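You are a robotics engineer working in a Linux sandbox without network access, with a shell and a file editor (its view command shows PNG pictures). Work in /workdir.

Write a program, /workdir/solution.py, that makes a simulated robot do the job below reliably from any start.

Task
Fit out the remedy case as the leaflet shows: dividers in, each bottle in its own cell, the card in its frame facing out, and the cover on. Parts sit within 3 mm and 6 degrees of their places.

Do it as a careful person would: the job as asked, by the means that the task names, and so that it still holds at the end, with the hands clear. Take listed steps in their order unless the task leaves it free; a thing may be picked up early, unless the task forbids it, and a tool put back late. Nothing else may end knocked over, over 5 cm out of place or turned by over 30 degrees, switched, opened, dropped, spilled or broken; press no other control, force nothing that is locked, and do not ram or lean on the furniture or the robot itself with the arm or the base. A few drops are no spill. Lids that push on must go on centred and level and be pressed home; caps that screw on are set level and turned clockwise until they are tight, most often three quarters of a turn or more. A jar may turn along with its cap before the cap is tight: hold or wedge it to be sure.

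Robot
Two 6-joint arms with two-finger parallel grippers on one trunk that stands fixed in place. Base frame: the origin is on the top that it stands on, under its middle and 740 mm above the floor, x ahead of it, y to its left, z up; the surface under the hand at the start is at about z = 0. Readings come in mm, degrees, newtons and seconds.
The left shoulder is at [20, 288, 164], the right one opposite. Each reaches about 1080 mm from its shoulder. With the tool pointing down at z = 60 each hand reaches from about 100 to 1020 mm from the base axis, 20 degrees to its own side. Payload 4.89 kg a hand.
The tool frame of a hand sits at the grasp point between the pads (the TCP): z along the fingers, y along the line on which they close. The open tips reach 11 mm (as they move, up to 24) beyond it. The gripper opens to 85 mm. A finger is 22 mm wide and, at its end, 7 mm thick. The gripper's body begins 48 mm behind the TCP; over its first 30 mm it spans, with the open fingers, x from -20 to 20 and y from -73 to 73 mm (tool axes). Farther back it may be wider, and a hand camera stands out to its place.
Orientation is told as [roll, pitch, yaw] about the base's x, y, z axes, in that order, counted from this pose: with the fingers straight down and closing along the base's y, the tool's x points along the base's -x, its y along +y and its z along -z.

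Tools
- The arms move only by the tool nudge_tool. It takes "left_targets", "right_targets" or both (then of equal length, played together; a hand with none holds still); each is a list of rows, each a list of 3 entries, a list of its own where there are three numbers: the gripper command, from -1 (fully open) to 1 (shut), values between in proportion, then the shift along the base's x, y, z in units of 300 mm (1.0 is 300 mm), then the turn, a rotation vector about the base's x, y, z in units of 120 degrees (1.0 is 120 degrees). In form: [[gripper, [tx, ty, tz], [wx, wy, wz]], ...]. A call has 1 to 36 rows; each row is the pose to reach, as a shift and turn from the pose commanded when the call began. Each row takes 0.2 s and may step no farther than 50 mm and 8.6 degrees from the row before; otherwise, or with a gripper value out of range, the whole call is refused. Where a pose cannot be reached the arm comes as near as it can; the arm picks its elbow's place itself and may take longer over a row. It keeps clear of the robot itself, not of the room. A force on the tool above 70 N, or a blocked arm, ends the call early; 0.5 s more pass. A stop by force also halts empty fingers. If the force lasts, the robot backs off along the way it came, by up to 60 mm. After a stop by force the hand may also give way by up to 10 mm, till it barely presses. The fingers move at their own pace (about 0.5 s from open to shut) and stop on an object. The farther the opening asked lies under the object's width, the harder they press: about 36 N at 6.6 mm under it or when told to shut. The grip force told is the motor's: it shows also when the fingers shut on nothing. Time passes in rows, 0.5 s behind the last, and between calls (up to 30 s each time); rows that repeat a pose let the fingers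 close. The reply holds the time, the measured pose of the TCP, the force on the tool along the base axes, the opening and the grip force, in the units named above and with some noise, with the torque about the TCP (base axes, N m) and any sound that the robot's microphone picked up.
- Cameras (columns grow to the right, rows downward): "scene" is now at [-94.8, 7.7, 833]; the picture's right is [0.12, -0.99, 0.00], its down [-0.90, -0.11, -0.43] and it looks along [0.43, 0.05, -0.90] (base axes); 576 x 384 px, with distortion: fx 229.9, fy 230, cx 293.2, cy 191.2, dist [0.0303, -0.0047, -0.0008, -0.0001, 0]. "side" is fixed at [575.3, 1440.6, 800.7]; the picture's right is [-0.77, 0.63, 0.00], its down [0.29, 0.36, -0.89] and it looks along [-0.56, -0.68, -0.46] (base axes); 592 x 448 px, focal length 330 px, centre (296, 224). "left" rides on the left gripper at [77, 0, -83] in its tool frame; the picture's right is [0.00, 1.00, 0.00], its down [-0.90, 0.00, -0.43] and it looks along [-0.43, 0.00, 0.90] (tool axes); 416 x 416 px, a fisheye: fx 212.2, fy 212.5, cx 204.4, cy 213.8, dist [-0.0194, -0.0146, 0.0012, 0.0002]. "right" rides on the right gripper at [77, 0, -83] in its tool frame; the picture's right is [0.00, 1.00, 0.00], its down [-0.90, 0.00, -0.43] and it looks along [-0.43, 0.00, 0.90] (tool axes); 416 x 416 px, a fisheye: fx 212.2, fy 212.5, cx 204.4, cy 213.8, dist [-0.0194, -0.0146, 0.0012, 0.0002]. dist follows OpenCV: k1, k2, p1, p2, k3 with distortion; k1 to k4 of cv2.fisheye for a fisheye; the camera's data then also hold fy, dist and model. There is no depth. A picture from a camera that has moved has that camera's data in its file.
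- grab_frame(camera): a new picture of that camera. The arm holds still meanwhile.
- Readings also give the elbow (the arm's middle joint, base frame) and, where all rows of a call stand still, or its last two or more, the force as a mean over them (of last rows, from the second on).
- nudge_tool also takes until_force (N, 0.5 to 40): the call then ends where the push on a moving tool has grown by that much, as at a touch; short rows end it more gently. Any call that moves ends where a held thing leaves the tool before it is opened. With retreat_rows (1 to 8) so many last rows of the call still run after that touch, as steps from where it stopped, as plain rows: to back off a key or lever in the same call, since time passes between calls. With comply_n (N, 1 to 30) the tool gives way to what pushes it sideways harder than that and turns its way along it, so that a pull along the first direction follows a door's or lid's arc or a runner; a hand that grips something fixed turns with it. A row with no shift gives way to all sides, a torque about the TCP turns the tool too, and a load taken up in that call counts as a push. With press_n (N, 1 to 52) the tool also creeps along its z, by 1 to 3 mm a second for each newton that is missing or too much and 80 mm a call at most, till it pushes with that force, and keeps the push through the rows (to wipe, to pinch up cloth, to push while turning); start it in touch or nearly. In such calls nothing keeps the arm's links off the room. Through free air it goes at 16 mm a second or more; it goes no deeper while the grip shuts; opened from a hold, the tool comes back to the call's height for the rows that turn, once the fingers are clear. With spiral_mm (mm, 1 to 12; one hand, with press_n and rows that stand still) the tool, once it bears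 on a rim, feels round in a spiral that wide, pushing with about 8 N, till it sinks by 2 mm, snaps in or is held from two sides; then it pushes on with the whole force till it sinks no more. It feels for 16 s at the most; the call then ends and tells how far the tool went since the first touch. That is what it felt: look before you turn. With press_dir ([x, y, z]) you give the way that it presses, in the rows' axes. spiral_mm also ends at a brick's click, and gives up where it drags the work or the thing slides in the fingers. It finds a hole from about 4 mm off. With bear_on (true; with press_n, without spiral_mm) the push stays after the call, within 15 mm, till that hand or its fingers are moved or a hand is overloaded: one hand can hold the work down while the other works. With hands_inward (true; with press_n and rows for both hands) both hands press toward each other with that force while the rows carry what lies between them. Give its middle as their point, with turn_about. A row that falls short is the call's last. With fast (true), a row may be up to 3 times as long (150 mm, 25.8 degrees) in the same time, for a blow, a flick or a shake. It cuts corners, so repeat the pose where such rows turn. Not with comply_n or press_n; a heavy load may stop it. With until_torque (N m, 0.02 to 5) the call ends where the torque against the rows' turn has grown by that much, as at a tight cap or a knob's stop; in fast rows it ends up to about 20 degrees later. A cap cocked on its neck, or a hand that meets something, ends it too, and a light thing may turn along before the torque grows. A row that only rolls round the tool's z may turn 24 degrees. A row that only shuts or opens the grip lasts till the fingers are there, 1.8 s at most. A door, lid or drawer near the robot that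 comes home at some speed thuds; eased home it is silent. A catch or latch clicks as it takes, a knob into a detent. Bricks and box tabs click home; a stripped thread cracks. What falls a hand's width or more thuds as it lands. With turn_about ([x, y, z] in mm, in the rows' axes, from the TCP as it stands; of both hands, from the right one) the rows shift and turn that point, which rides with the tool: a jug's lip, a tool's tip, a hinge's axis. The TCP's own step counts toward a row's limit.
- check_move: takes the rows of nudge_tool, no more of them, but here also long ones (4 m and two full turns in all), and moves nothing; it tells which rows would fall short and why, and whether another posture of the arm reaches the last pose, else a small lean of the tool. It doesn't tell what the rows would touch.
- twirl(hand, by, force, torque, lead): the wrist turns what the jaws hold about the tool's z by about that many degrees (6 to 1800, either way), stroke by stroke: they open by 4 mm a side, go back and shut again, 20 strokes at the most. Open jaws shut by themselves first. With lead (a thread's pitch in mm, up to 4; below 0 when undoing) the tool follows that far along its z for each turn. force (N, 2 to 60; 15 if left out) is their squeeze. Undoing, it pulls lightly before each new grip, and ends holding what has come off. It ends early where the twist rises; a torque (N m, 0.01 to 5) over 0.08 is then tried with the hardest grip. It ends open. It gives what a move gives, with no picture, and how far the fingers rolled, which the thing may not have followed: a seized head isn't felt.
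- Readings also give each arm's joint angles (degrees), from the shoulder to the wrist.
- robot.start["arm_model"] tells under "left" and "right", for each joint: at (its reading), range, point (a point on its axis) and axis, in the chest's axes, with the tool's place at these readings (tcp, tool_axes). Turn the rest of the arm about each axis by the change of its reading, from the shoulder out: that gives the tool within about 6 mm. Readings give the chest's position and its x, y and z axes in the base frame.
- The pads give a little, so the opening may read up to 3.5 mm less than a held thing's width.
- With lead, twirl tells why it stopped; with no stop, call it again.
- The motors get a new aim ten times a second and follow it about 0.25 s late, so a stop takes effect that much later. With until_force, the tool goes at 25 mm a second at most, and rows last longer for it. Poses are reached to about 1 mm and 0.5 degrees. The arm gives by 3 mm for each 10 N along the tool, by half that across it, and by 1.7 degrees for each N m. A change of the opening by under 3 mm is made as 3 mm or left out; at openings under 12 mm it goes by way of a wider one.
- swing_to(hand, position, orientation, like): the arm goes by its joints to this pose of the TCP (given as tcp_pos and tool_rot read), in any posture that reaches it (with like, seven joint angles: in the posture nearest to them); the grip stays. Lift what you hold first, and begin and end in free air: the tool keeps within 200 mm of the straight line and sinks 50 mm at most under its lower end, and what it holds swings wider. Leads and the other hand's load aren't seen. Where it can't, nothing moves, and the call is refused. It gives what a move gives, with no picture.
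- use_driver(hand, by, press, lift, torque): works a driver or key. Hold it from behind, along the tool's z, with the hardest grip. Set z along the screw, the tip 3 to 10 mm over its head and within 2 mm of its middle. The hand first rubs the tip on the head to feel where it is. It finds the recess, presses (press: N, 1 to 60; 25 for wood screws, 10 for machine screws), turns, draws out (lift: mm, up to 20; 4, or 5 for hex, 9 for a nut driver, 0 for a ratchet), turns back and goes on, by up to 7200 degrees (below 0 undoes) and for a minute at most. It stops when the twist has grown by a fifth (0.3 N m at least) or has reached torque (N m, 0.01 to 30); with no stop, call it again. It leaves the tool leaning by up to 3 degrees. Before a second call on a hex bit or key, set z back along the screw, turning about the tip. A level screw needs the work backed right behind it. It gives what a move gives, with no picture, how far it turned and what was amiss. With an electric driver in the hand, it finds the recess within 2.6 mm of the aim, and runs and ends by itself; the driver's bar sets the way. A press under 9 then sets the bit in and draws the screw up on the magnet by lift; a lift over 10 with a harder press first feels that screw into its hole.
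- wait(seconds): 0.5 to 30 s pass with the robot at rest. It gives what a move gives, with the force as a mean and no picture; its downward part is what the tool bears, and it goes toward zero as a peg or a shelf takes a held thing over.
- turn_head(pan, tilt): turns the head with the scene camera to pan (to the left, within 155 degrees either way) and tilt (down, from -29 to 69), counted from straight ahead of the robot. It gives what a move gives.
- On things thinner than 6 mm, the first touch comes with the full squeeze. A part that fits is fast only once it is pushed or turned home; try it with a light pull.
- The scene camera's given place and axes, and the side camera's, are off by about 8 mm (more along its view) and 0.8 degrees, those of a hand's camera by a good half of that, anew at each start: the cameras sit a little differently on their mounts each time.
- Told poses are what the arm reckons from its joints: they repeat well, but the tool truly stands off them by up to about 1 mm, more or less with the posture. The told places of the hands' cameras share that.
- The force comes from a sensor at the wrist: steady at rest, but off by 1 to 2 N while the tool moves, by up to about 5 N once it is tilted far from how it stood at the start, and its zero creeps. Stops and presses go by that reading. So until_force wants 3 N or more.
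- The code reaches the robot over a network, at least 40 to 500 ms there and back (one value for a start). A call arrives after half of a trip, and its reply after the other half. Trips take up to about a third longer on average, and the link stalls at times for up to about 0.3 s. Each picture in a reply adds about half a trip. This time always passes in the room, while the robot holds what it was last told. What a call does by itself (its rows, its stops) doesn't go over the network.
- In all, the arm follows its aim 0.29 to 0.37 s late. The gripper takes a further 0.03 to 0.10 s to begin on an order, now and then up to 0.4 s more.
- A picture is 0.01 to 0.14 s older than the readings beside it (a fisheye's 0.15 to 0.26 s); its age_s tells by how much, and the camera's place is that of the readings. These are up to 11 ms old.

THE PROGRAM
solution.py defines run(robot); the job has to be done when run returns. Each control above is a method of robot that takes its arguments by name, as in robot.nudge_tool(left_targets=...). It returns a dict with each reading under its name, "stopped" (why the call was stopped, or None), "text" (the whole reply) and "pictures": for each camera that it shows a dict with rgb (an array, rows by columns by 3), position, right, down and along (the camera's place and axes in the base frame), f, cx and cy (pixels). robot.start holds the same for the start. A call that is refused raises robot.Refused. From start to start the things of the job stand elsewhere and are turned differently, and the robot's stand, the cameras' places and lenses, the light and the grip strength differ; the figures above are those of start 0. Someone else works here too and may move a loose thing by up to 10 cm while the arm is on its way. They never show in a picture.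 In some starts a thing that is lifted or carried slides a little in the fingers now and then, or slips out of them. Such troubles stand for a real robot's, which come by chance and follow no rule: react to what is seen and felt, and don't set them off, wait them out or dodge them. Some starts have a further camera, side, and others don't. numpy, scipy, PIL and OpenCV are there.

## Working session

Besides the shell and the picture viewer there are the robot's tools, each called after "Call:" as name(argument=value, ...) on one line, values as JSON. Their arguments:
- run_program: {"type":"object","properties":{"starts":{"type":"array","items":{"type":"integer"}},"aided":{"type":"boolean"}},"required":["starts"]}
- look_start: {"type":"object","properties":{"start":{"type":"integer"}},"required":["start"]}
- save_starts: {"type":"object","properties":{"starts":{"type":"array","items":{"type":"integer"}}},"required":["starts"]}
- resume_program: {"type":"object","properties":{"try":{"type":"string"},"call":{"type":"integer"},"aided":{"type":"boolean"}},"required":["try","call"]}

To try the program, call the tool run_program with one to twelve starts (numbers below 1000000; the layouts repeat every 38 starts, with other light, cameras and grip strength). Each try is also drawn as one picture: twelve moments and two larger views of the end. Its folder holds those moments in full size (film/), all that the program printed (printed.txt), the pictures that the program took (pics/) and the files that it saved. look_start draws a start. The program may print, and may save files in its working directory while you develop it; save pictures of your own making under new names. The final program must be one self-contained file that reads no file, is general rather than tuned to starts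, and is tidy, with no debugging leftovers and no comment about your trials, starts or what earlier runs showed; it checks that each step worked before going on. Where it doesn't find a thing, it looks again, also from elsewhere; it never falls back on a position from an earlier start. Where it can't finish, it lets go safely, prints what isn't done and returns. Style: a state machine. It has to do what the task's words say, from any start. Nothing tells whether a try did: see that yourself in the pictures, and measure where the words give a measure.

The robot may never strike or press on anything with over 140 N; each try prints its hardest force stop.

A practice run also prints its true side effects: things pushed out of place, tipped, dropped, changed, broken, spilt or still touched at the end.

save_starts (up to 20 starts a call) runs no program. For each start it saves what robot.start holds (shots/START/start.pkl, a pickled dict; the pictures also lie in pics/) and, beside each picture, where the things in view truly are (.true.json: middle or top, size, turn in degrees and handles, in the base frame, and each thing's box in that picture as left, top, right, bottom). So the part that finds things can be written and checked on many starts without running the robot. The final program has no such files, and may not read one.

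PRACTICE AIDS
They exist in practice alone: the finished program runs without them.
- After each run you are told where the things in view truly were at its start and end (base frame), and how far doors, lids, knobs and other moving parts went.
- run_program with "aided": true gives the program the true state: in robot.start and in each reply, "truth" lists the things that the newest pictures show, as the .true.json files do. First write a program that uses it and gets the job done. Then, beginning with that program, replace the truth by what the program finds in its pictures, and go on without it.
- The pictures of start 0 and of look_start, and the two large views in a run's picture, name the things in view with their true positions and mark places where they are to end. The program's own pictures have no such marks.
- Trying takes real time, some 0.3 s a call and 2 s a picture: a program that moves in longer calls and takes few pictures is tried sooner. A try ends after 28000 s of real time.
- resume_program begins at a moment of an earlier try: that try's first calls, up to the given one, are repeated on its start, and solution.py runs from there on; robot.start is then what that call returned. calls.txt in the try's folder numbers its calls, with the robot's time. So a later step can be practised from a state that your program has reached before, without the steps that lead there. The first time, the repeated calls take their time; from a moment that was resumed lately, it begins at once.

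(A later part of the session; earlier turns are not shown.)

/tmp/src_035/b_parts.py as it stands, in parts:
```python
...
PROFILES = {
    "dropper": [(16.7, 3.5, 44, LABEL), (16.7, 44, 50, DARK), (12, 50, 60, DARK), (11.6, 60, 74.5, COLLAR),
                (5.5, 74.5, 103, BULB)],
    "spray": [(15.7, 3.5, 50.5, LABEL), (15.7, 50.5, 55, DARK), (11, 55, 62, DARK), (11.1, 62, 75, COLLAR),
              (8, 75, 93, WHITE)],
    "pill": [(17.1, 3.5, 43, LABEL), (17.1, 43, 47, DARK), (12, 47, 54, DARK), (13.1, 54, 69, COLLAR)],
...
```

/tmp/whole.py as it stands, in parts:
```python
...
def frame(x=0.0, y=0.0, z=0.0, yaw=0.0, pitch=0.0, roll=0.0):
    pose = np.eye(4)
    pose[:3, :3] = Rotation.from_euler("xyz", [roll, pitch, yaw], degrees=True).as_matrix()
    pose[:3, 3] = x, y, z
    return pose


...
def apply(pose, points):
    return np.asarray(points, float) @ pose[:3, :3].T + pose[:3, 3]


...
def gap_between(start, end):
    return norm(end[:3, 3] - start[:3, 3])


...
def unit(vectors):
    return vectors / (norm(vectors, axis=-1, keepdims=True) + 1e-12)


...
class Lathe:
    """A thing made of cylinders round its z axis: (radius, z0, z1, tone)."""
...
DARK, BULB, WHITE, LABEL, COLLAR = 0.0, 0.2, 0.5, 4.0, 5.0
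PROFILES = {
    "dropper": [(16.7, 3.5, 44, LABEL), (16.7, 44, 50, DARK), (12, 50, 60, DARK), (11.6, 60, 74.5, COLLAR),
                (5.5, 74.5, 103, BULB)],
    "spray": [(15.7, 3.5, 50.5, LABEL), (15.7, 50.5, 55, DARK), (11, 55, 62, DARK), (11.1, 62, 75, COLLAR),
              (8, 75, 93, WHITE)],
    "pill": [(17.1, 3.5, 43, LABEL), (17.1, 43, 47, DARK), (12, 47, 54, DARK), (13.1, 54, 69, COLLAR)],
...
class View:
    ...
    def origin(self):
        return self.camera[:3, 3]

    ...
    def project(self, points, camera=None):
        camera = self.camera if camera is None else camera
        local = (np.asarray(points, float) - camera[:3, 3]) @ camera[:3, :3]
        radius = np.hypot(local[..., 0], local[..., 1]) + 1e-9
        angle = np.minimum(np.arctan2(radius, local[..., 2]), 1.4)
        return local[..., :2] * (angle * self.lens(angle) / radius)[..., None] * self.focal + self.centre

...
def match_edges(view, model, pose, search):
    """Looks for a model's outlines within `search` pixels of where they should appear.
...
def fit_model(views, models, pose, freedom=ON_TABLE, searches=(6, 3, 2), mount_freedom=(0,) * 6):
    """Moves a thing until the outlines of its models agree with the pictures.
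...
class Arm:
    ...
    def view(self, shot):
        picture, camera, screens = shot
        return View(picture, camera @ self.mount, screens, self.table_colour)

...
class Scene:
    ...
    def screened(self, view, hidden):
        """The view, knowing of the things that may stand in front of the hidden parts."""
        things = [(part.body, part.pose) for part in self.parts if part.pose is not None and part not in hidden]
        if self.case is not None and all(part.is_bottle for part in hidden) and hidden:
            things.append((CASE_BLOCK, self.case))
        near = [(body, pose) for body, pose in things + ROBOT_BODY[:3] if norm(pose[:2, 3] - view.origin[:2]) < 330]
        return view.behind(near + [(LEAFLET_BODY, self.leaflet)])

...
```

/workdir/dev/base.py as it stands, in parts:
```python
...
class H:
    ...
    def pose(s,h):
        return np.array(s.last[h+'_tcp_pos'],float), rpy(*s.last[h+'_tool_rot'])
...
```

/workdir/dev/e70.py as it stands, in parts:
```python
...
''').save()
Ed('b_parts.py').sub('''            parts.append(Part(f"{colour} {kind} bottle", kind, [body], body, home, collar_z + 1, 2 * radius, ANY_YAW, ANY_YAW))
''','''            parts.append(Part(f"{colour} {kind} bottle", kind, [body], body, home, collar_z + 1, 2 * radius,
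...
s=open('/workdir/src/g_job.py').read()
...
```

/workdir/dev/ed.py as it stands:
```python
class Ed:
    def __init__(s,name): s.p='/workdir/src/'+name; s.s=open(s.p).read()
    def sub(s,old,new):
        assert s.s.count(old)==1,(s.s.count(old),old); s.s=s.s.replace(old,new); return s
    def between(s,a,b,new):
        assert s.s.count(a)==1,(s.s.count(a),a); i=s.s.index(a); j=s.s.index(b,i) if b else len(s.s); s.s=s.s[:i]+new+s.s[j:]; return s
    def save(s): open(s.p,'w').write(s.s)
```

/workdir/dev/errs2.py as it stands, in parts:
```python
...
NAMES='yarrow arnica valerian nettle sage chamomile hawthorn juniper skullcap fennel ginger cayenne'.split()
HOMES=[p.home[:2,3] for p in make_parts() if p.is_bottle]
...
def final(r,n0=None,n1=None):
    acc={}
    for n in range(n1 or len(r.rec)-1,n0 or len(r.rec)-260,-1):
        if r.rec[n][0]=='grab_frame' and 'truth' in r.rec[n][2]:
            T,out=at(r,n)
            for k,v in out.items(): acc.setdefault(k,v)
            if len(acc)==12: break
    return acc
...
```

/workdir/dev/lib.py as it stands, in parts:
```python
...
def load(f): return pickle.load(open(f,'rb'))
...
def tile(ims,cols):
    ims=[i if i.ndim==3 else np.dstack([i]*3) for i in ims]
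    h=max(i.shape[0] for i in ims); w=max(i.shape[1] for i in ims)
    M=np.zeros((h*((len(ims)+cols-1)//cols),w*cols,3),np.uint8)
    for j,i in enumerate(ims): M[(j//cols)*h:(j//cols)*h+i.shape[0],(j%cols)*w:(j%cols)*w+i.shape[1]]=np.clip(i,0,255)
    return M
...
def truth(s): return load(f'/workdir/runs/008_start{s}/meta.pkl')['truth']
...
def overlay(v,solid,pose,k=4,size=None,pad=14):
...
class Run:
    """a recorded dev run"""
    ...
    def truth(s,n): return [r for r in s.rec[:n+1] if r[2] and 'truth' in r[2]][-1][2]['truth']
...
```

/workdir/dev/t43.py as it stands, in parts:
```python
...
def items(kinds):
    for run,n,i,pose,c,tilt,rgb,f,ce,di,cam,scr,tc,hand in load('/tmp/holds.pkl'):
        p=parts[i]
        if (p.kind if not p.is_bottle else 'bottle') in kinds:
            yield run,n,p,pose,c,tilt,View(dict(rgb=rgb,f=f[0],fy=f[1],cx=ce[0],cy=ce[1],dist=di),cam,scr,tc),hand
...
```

```bash
cd /workdir/dev; cat > t71.py <<'E'
from errs2 import *
def one(d):
    r=Run(os.path.basename(d)); out=[]
    ins=[i for i,s in enumerate(r.states) if s[1]=='inspect']
    for k,i in enumerate(ins):
        n0,n1=r.states[i][0],r.states[i+1][0]
        job=r.job(n1,after=True); sc=job.scene
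        e=final(r,n0,n1+1)
        cams=[apply(inv(sc.case),r.view(n).origin) for n in range(n0+1,n1+1) if r.rec[n][0]=='grab_frame']
        for nm,p,h in zip(NAMES,sc.bottles,HOMES):
            if nm in e and p.pose is not None:
                out.append((os.path.basename(d),k,nm,apply(inv(sc.case),p.pose[:3,3])[:2]-h,e[nm],cams))
    return out
if __name__=='__main__':
    ds=[d for no in ('031','034','035') for d in sorted(glob.glob(f'/workdir/runs/{no}_start*'))]
    from multiprocessing import Pool
    R=[x for o in Pool(2).map(one,ds) for x in o]; pickle.dump(R,open('/tmp/insp.pkl','wb'))
    for nm in NAMES:
        a=[x for x in R if x[2]==nm and x[1]==0]
        if not a: continue
        m=np.array([x[3] for x in a]); t=np.array([x[4] for x in a])
        print(nm,len(a),'meas',m.mean(0),m.std(0),'true',t.mean(0),t.std(0),'diff',(m-t).mean(0),(m-t).std(0))
    a=[x for x in R if x[1]==0]; m=np.array([x[3] for x in a]); t=np.array([x[4] for x in a])
    print(np.corrcoef(m[:,0],t[:,0])[0,1],np.corrcoef(m[:,1],t[:,1])[0,1])
    for x in R:
        if norm(x[3])>2.1 or norm(x[4])>2.0: print(x[0],x[1],x[2],'meas',x[3],'%.1f'%norm(x[3]),'true',x[4],'%.1f'%norm(x[4]))
E
python3 t71.py
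```

```text
yarrow 36 meas [-0.45  0.25] [0.61 0.77] true [ 0.51 -0.6 ] [0.63 0.86] diff [-0.95  0.85] [0.45 0.44]
arnica 36 meas [0.11 0.32] [0.59 0.64] true [ 0.28 -0.35] [0.66 0.63] diff [-0.17  0.66] [0.41 0.5 ]
valerian 36 meas [0.62 0.91] [0.74 0.61] true [-0.22 -0.15] [0.84 0.69] diff [0.84 1.06] [0.4  0.39]
nettle 36 meas [0.74 0.39] [0.69 0.48] true [-0.16 -0.24] [0.62 0.59] diff [0.91 0.63] [0.43 0.45]
sage 36 meas [-0.09 -0.19] [0.52 0.46] true [ 0.15 -0.1 ] [0.63 0.69] diff [-0.24 -0.09] [0.44 0.51]
chamomile 36 meas [0.02 0.04] [0.6  0.38] true [ 0.05 -0.01] [0.68 0.4 ] diff [-0.03  0.05] [0.39 0.38]
hawthorn 36 meas [ 0.24 -0.28] [0.79 0.73] true [ 0.01 -0.36] [0.8  0.77] diff [0.23 0.08] [0.42 0.35]
juniper 36 meas [ 0.35 -0.01] [0.61 0.58] true [-0.15 -0.1 ] [0.64 0.76] diff [0.51 0.09] [0.45 0.42]
skullcap 36 meas [ 0.12 -0.26] [0.53 0.77] true [ 0.1  -0.35] [0.63 0.9 ] diff [0.02 0.09] [0.43 0.51]
fennel 36 meas [ 0.02 -0.41] [0.69 0.45] true [ 0.14 -0.26] [0.77 0.65] diff [-0.12 -0.15] [0.43 0.44]
0.5632371094120625 0.648983215100161
031_start50 0 yarrow meas [-0.42 -1.2 ] 1.3 true [ 1.12 -1.84] 2.2
031_start56 0 sage meas [ 0.35 -1.39] 1.4 true [-0.05 -2.48] 2.5
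031_start59 0 skullcap meas [-0.89 -0.8 ] 1.2 true [-1.76 -0.97] 2.0
031_start61 0 yarrow meas [-2.19  2.18] 3.1 true [-0.65  1.07] 1.3
031_start61 0 fennel meas [-2.02 -0.63] 2.1 true [-1.54 -0.9 ] 1.8
031_start61 1 yarrow meas [-3.03  2.18] 3.7 true [-1.63  1.13] 2.0
031_start61 2 yarrow meas [-2.23  1.75] 2.8 true [-0.48  1.32] 1.4
031_start61 2 skullcap meas [1.3  1.78] 2.2 true [0.35 1.18] 1.2
031_start61 3 yarrow meas [-2.23  1.74] 2.8 true [-0.65  1.06] 1.2
034_start65 0 skullcap meas [-0.47  1.57] 1.6 true [-0.93  2.06] 2.3
034_start66 0 hawthorn meas [ 1.43 -0.65] 1.6 true [ 1.83 -1.04] 2.1
034_start66 1 hawthorn meas [ 1.46 -0.71] 1.6 true [ 1.83 -1.03] 2.1
034_start69 0 arnica meas [0.63 1.9 ] 2.0 true [1.19 1.71] 2.1
034_start69 0 valerian meas [1.33 1.84] 2.3 true [1.37 0.97] 1.7
034_start69 0 nettle meas [2.23 0.93] 2.4 true [1.54 0.24] 1.6
034_start69 1 arnica meas [0.71 1.93] 2.1 true [1.17 1.69] 2.1
034_start69 1 valerian meas [-0.94  2.14] 2.3 true [-1.72  1.76] 2.5
034_start69 2 arnica meas [0.63 2.01] 2.1 true [1.2  1.71] 2.1
034_start69 3 valerian meas [-1.38  1.81] 2.3 true [-1.68  0.78] 1.9
034_start71 0 hawthorn meas [2.17 1.81] 2.8 true [1.89 1.98] 2.7
034_start71 1 hawthorn meas [-0.94 -1.57] 1.8 true [-0.9  -2.15] 2.3
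034_start72 0 valerian meas [-0.61  0.97] 1.1 true [-2.01 -0.13] 2.0
034_start74 0 yarrow meas [-0.22 -0.56] 0.6 true [ 1.2  -2.28] 2.6
034_start75 0 fennel meas [ 1.05 -1.23] 1.6 true [ 1.56 -1.8 ] 2.4
035_start76 0 valerian meas [ 1.75 -0.1 ] 1.7 true [ 0.93 -1.78] 2.0
035_start78 0 yarrow meas [ 0.58 -0.64] 0.9 true [ 1.37 -1.87] 2.3
035_start78 0 nettle meas [2.14 0.41] 2.2 true [ 0.67 -0.09] 0.7
035_start78 1 yarrow meas [ 0.57 -0.71] 0.9 true [ 1.41 -1.81] 2.3
035_start79 0 yarrow meas [-0.54  2.08] 2.1 true [0.05 0.69] 0.7
035_start79 0 arnica meas [1.31 1.98] 2.4 true [2.05 0.29] 2.1
035_start79 0 valerian meas [1.16 2.19] 2.5 true [ 0.05 -0.07] 0.1
035_start79 1 yarrow meas [-0.52  2.23] 2.3 true [ 0.1  -0.03] 0.1
035_start79 1 arnica meas [0.42 2.29] 2.3 true [0.11 0.54] 0.5
035_start79 1 valerian meas [-1.27  1.87] 2.3 true [-1.89  0.12] 1.9
035_start79 2 valerian meas [1.23 2.56] 2.8 true [0.09 1.31] 1.3
035_start82 0 valerian meas [1.82 1.36] 2.3 true [0.85 0.44] 1.0
035_start82 1 valerian meas [1.99 1.11] 2.3 true [ 0.87 -0.54] 1.0
035_start82 2 valerian meas [2.12 0.53] 2.2 true [ 1.86 -0.47] 1.9
035_start85 0 nettle meas [2.58 0.14] 2.6 true [ 1.14 -0.84] 1.4
035_start87 0 valerian meas [-1.53  1.85] 2.4 true [-2.5   0.45] 2.5
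```

```bash
cd /workdir/dev; cat > t72.py <<'E'
from errs2 import *
ims=[]
for name in ('035_start77','035_start84','034_start72'):
    r=Run(name); i=[i for i,s in enumerate(r.states) if s[1]=='inspect'][0]
    n0,n1=r.states[i][0],r.states[i+1][0]; job=r.job(n1,after=True); sc=job.scene
    ns=[n for n in range(n0+1,n1+1) if r.rec[n][0]=='grab_frame']; e=final(r,n0,n1+1)
    for j in (0,3,4):
        p=sc.bottles[j]; pose=sc.case@frame(*e[NAMES[j]])@p.home
        for n in ns[:2]:
            v=sc.screened(r.view(n),[p]); ims.append(cv2.resize(overlay(v,p.body,pose,k=7,pad=5).copy(),(300,300)))
save(tile(ims,6),'../v/insp.png')
E
python3 t72.py
```

```text
(no output)
```

View /workdir/v/insp.png

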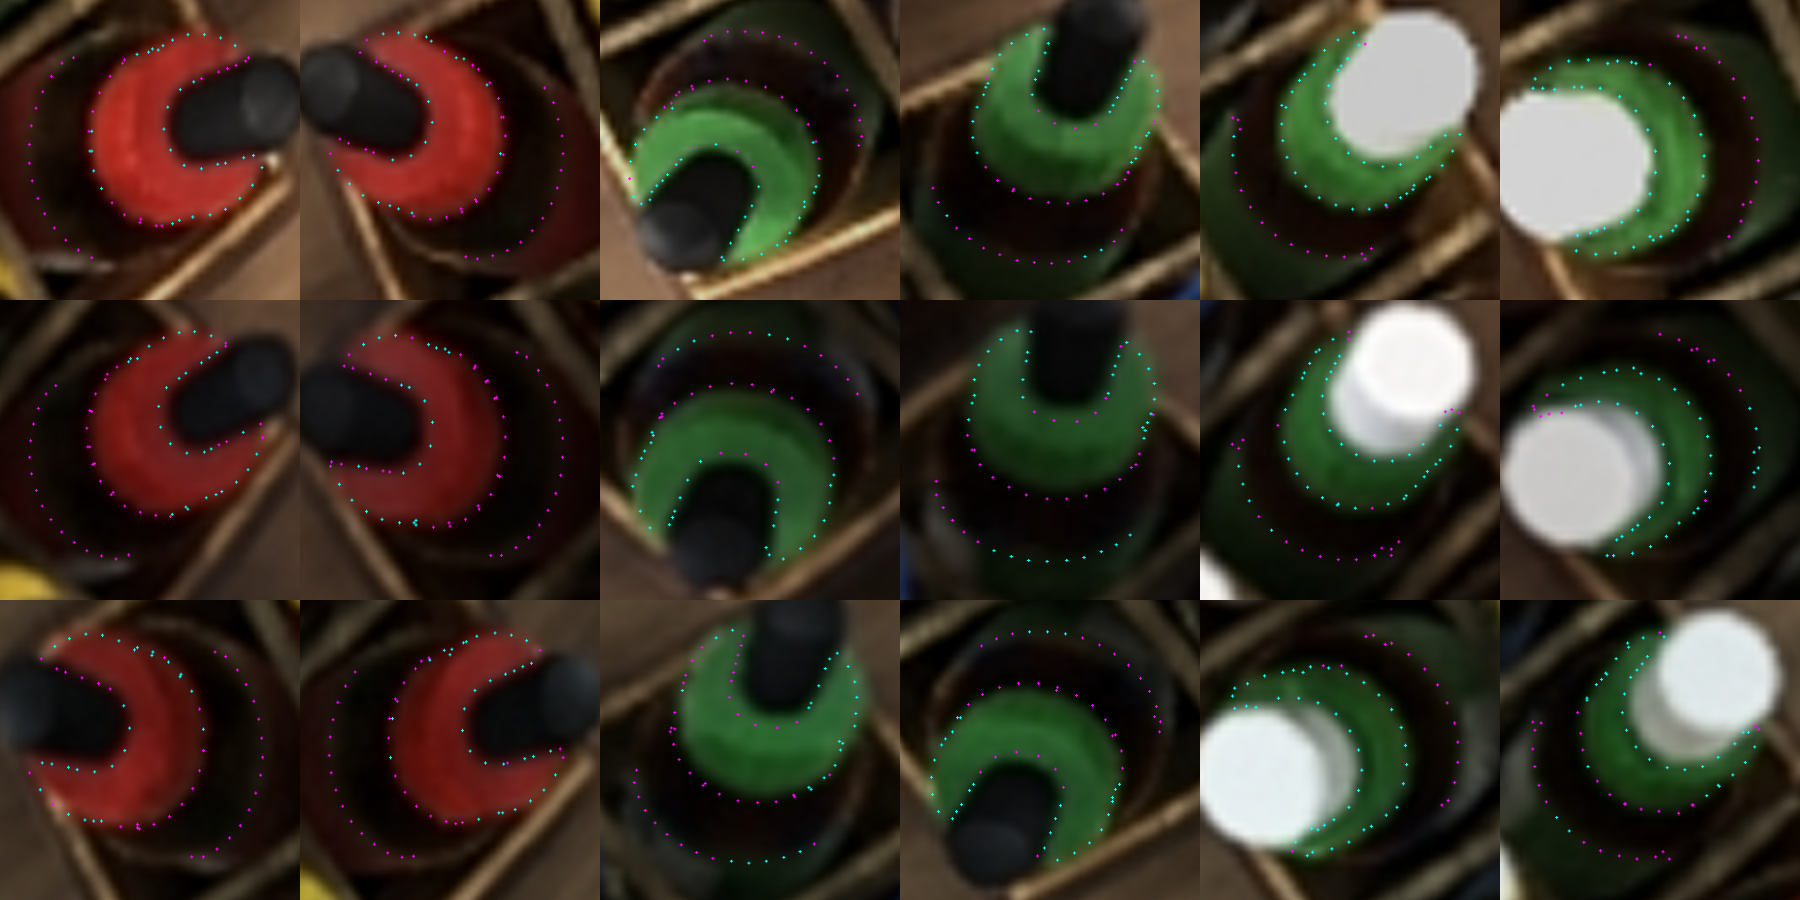

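```bash
cd /workdir/dev; cat > t73.py <<'E'
from errs2 import *
def collect(d):
    r=Run(os.path.basename(d)); out=[]
    for i,s in enumerate(r.states[:-1]):
        if s[1] not in ('inspect','approach','check'): continue
        n0,n1=s[0],r.states[i+1][0]
        ns=[n for n in range(n0+1,n1+1) if r.rec[n][0]=='grab_frame']
        if not ns: continue
        job=r.job(n1,after=True); sc=job.scene
        if s[1]!='inspect' and not job.part.is_bottle: continue
        for n in ns:
            tr={t['name'].split()[0]:t for t in r.truth(n)}; v=None
            for nm,p in zip(NAMES,sc.bottles):
                if nm not in tr or tr[nm]['tilt']>0 or p.pose is None: continue
                if s[1]!='inspect' and p is not job.part: continue
                pose=frame(*tr[nm]['centre'][:2],p.pose[2,3])
                if gap_between(pose,p.pose)>5: continue
                v=v or r.view(n); sv=sc.screened(v,[p])
                out.append((os.path.basename(d),s[1],n,nm,p.kind,p.colour,pose,p.pose))
    return out
if __name__=='__main__':
    ds=[d for no in ('031','034','035') for d in sorted(glob.glob(f'/workdir/runs/{no}_start*'))]
    from multiprocessing import Pool
    R=[x for o in Pool(2).map(collect,ds) for x in o]; pickle.dump(R,open('/tmp/cases.pkl','wb')); print(len(R))
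E
time python3 t73.py
cat > t74.py <<'E'
from errs2 import *
import itertools
R=pickle.load(open('/tmp/cases.pkl','rb'))
def edges(name):
    r=Run(name); out=[]
    for n,g in itertools.groupby([x for x in R if x[0]==name],key=lambda x:x[2]):
        job=r.job(n,after=True); sc=job.scene; v=r.view(n)
        for _,st,_,nm,kind,col,true,est in g:
            p=sc.bottles[NAMES.index(nm)]; sv=sc.screened(v,[p])
            pts,found,nor,strg=match_edges(sv,p.body,true,3)
            if len(pts)<8: continue
            P=apply(true,pts); px=sv.project(P); miss=((px-found)*nor).sum(1)
            rad=unit(pts*[1,1,0]); J=lambda d:((sv.project(P+0.1*d)-px)*nor).sum(1)/0.1
            out.append(dict(st=st,kind=kind,col=col,r=norm(pts[:,:2],axis=1),z=pts[:,2],miss=miss,w=np.clip(strg/0.06,0,1),jr=J(rad),jz=J(np.array([0,0,1.])),jx=J(np.array([1.,0,0])),jy=J(np.array([0,1.,0]))))
    return out
if __name__=='__main__':
    from multiprocessing import Pool
    E=[x for o in Pool(2).map(edges,sorted({x[0] for x in R})) for x in o]; pickle.dump(E,open('/tmp/edges.pkl','wb')); print(len(E))
E
time python3 t74.py
cat > t75.py <<'E'
from lib import *
E=pickle.load(open('/tmp/edges.pkl','rb'))
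for kind,prof in PROFILES.items():
  for sts in (('approach',),('check',),('inspect',),('approach','check','inspect')):
    es=[e for e in E if e['kind']==kind and e['st'] in sts]; c=lambda k:np.concatenate([e[k] for e in es])
    r,z,miss,w,jr,jz=map(c,('r','z','miss','w','jr','jz'))
    cols=[];nm=[]
    for rr in sorted({p[0] for p in prof}): cols.append(jr*(abs(r-rr)<0.02)); nm.append('r%g'%rr)
    for zz in sorted({p[k] for p in prof for k in (1,2)}): cols.append(jz*(abs(z-zz)<1e-3)); nm.append('z%g'%zz)
    cols.append(np.ones(len(r))); nm.append('spread'); A=np.array(cols).T; x=np.zeros(A.shape[1])
    for _ in range(15):
        res=miss+A@x; W=w**2/(1+(res/0.8)**2); x=np.linalg.solve(A.T@(A*W[:,None])+np.eye(len(x))*3,-A.T@(W*miss))
    info=np.diag(A.T@(A*W[:,None]))
    print(kind,sts if len(sts)==1 else 'all',len(es),' '.join('%s:%+.2f'%(n,v) for n,v,i in zip(nm,x,info) if i>30))
E
python3 t75.py
```

```text
1804
1804
dropper ('approach',) 161 r5.5:-0.45 r11.6:-0.33 r12:-0.55 r16.7:-0.03 z44:-0.26 z60:+0.64 z74.5:+0.88 spread:+0.07
dropper ('check',) 161 r5.5:-0.63 r11.6:-0.04 r12:-0.35 r16.7:+0.15 z44:+0.32 z60:+0.31 z74.5:+1.20 spread:+0.42
dropper ('inspect',) 416 r5.5:-0.71 r11.6:+0.16 r12:-0.34 r16.7:+0.37 z60:+2.94 z74.5:+1.02 spread:+0.52
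dropper all 738 r5.5:-0.64 r11.6:-0.00 r12:-0.40 r16.7:+0.31 z44:+1.41 z60:+1.17 z74.5:+1.10 spread:+0.41
spray ('approach',) 145 r8:-0.04 r11:-0.44 r11.1:-0.08 r15.7:-0.21 z50.5:-0.30 z62:-0.97 z75:+0.89 spread:+0.07
spray ('check',) 145 r8:+0.48 r11:-0.97 r11.1:-0.56 r15.7:+0.86 z50.5:+0.58 z62:-0.79 z75:+1.43 spread:-0.45
spray ('inspect',) 416 r8:-0.59 r11:+0.22 r11.1:+0.83 r15.7:+0.20 z62:-0.06 z75:+2.02 spread:+0.83
spray all 706 r8:-0.26 r11:-0.23 r11.1:+0.36 r15.7:+0.21 z50.5:+1.53 z62:-0.96 z75:+1.55 spread:+0.43
pill ('approach',) 78 r12:-0.46 r13.1:+0.04 r17.1:-0.15 z54:+0.27 z69:-1.23 spread:+0.15
pill ('check',) 74 r12:-0.15 r13.1:+0.34 r17.1:+0.03 z54:+0.25 z69:+0.36 spread:+0.56
pill ('inspect',) 208 r12:-1.04 r13.1:+0.50 r17.1:+0.12 z54:+3.25 z69:-1.05 spread:+0.60
pill all 360 r12:-0.69 r13.1:+0.39 r17.1:+0.19 z43:+2.35 z47:-0.10 z54:+1.11 z69:-0.78 spread:+0.52
real	0m14.531s
user	0m26.134s
sys	0m0.930s

real	0m19.414s
user	0m34.800s
sys	0m0.563s
```

```bash
cd /workdir/dev; cat > t76.py <<'E'
from errs2 import *
import itertools
R=pickle.load(open('/tmp/cases.pkl','rb'))
def dr(b=60,t=74.5,rb=5.5,rc=11.6,rn=12): return [(16.7,3.5,44,LABEL),(16.7,44,50,DARK),(rn,50,b,DARK),(rc,b,t,COLLAR),(rb,t,103,BULB)]
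def sp(b=62,t=75,rw=8,rc=11.1): return [(15.7,3.5,50.5,LABEL),(15.7,50.5,55,DARK),(11,55,b,DARK),(rc,b,t,COLLAR),(rw,t,93,WHITE)]
def pi(b=54,t=69,rc=13.1): return [(17.1,3.5,43,LABEL),(17.1,43,47,DARK),(12,47,b,DARK),(rc,b,t,COLLAR)]
C={'dropper':[dr(),dr(60,75.5,4.9),dr(61,75.5,4.9),dr(61,75.5,4.9,11.4,11),dr(62,75.5,4.9,11.4,11),dr(61,76,4.9,11.2,10)],
   'spray':[sp(),sp(62,76),sp(61.5,76),sp(62,76,8,11)],'pill':[pi(),pi(54.5,68.5),pi(55,68.5)]}
def one(name):
    r=Run(name); out=[]; X=[x for x in R if x[0]==name]
    groups={}
    for x in X:
        key=(x[1],[s[0] for s in r.states if s[0]<x[2]][-1],x[3]); groups.setdefault(key,[]).append(x)
    V={}
    for (st,_,nm),g in groups.items():
        n=g[0][2]
        if n not in V: V[n]=r.job(n,after=True).scene
        sc=V[n]; p=sc.bottles[NAMES.index(nm)]; true=g[0][6]
        for x in g:
            if ('v',x[2]) not in V: V['v',x[2]]=r.view(x[2])
        vs=[sc.screened(V['v',x[2]],[p]) for x in g]
        away=unit(true[:2,3]-np.mean([v.origin[:2] for v in vs],0))
        for k,prof in enumerate(C[p.kind]):
            f=fit_model(vs,[Lathe(prof,p.colour)],g[0][7],(5,5,0,0,0,0) if st=='approach' else (3,3,0,0,0,0),(3,2))
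            e=f.pose[:2,3]-true[:2,3]; out.append((p.kind,st,k,e@away,e@[-away[1],away[0]],f.quality))
    return out
if __name__=='__main__':
    from multiprocessing import Pool
    O=[x for o in Pool(2).map(one,sorted({x[0] for x in R})) for x in o]
    for kind in C:
        for k in range(len(C[kind])):
            print(kind,k,end=': ')
            for st in ('approach','check','inspect'):
                a=np.array([x[3:] for x in O if x[:3]==(kind,st,k)]); print('%s %+.2f±%.2f %+.2f±%.2f q%.2f |'%(st[:3],a[:,0].mean(),a[:,0].std(),a[:,1].mean(),a[:,1].std(),a[:,2].mean()),end=' ')
            print()
E
time python3 t76.py
```

```text
dropper 0: app +0.44±0.70 -0.25±0.67 q0.73 | che +0.60±0.71 -0.25±0.61 q0.74 | ins +1.03±0.73 -0.25±0.72 q0.66 | 
dropper 1: app +0.29±0.64 -0.25±0.66 q0.74 | che +0.35±0.62 -0.26±0.60 q0.78 | ins +0.67±0.71 -0.27±0.72 q0.67 | 
dropper 2: app +0.14±0.62 -0.25±0.66 q0.75 | che +0.14±0.62 -0.26±0.60 q0.79 | ins +0.53±0.70 -0.27±0.72 q0.68 | 
dropper 3: app -0.13±0.59 -0.25±0.65 q0.75 | che -0.21±0.61 -0.27±0.59 q0.78 | ins +0.23±0.71 -0.27±0.72 q0.68 | 
dropper 4: app -0.27±0.59 -0.25±0.65 q0.74 | che -0.41±0.62 -0.28±0.59 q0.78 | ins +0.10±0.72 -0.28±0.72 q0.68 | 
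dropper 5: app -0.23±0.58 -0.25±0.66 q0.75 | che -0.35±0.60 -0.27±0.59 q0.78 | ins +0.11±0.70 -0.27±0.72 q0.67 | 
spray 0: app +0.22±0.50 -0.34±0.68 q0.78 | che +0.23±0.56 -0.31±0.73 q0.79 | ins +0.26±0.62 -0.03±0.70 q0.72 | 
spray 1: app +0.13±0.50 -0.34±0.68 q0.77 | che +0.12±0.55 -0.30±0.73 q0.80 | ins +0.17±0.61 -0.03±0.69 q0.72 | 
spray 2: app +0.18±0.50 -0.34±0.68 q0.77 | che +0.21±0.55 -0.30±0.73 q0.80 | ins +0.21±0.61 -0.03±0.69 q0.71 | 
spray 3: app +0.12±0.50 -0.34±0.68 q0.77 | che +0.11±0.55 -0.30±0.73 q0.80 | ins +0.14±0.61 -0.03±0.69 q0.72 | 
pill 0: app -0.10±0.49 -0.35±0.65 q0.81 | che +0.08±0.54 -0.31±0.74 q0.84 | ins +0.10±0.71 -0.08±0.54 q0.68 | 
pill 1: app -0.07±0.49 -0.34±0.65 q0.81 | che +0.08±0.53 -0.31±0.74 q0.82 | ins +0.19±0.71 -0.08±0.53 q0.68 | 
pill 2: app -0.12±0.49 -0.34±0.65 q0.81 | che +0.00±0.53 -0.31±0.74 q0.82 | ins +0.16±0.73 -0.08±0.54 q0.69 | 
real	2m7.596s
user	4m7.197s
sys	0m2.370s
```

```bash
cd /workdir/dev; python3 - <<'E'
from ed import Ed
Ed('b_parts.py').sub('''(12, 50, 60, DARK), (11.6, 60, 74.5, COLLAR),
                (5.5, 74.5, 103, BULB)]''','''(11, 50, 61, DARK), (11.4, 61, 75.5, COLLAR),
                (4.9, 75.5, 103, BULB)]''').sub('''(11.1, 62, 75, COLLAR),
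              (8, 75, 93, WHITE)]''','''(11.1, 62, 76, COLLAR),
              (8, 76, 93, WHITE)]''').save()
E
cd ..; python3 dev/build.py dev
```

```text
(no output)
```

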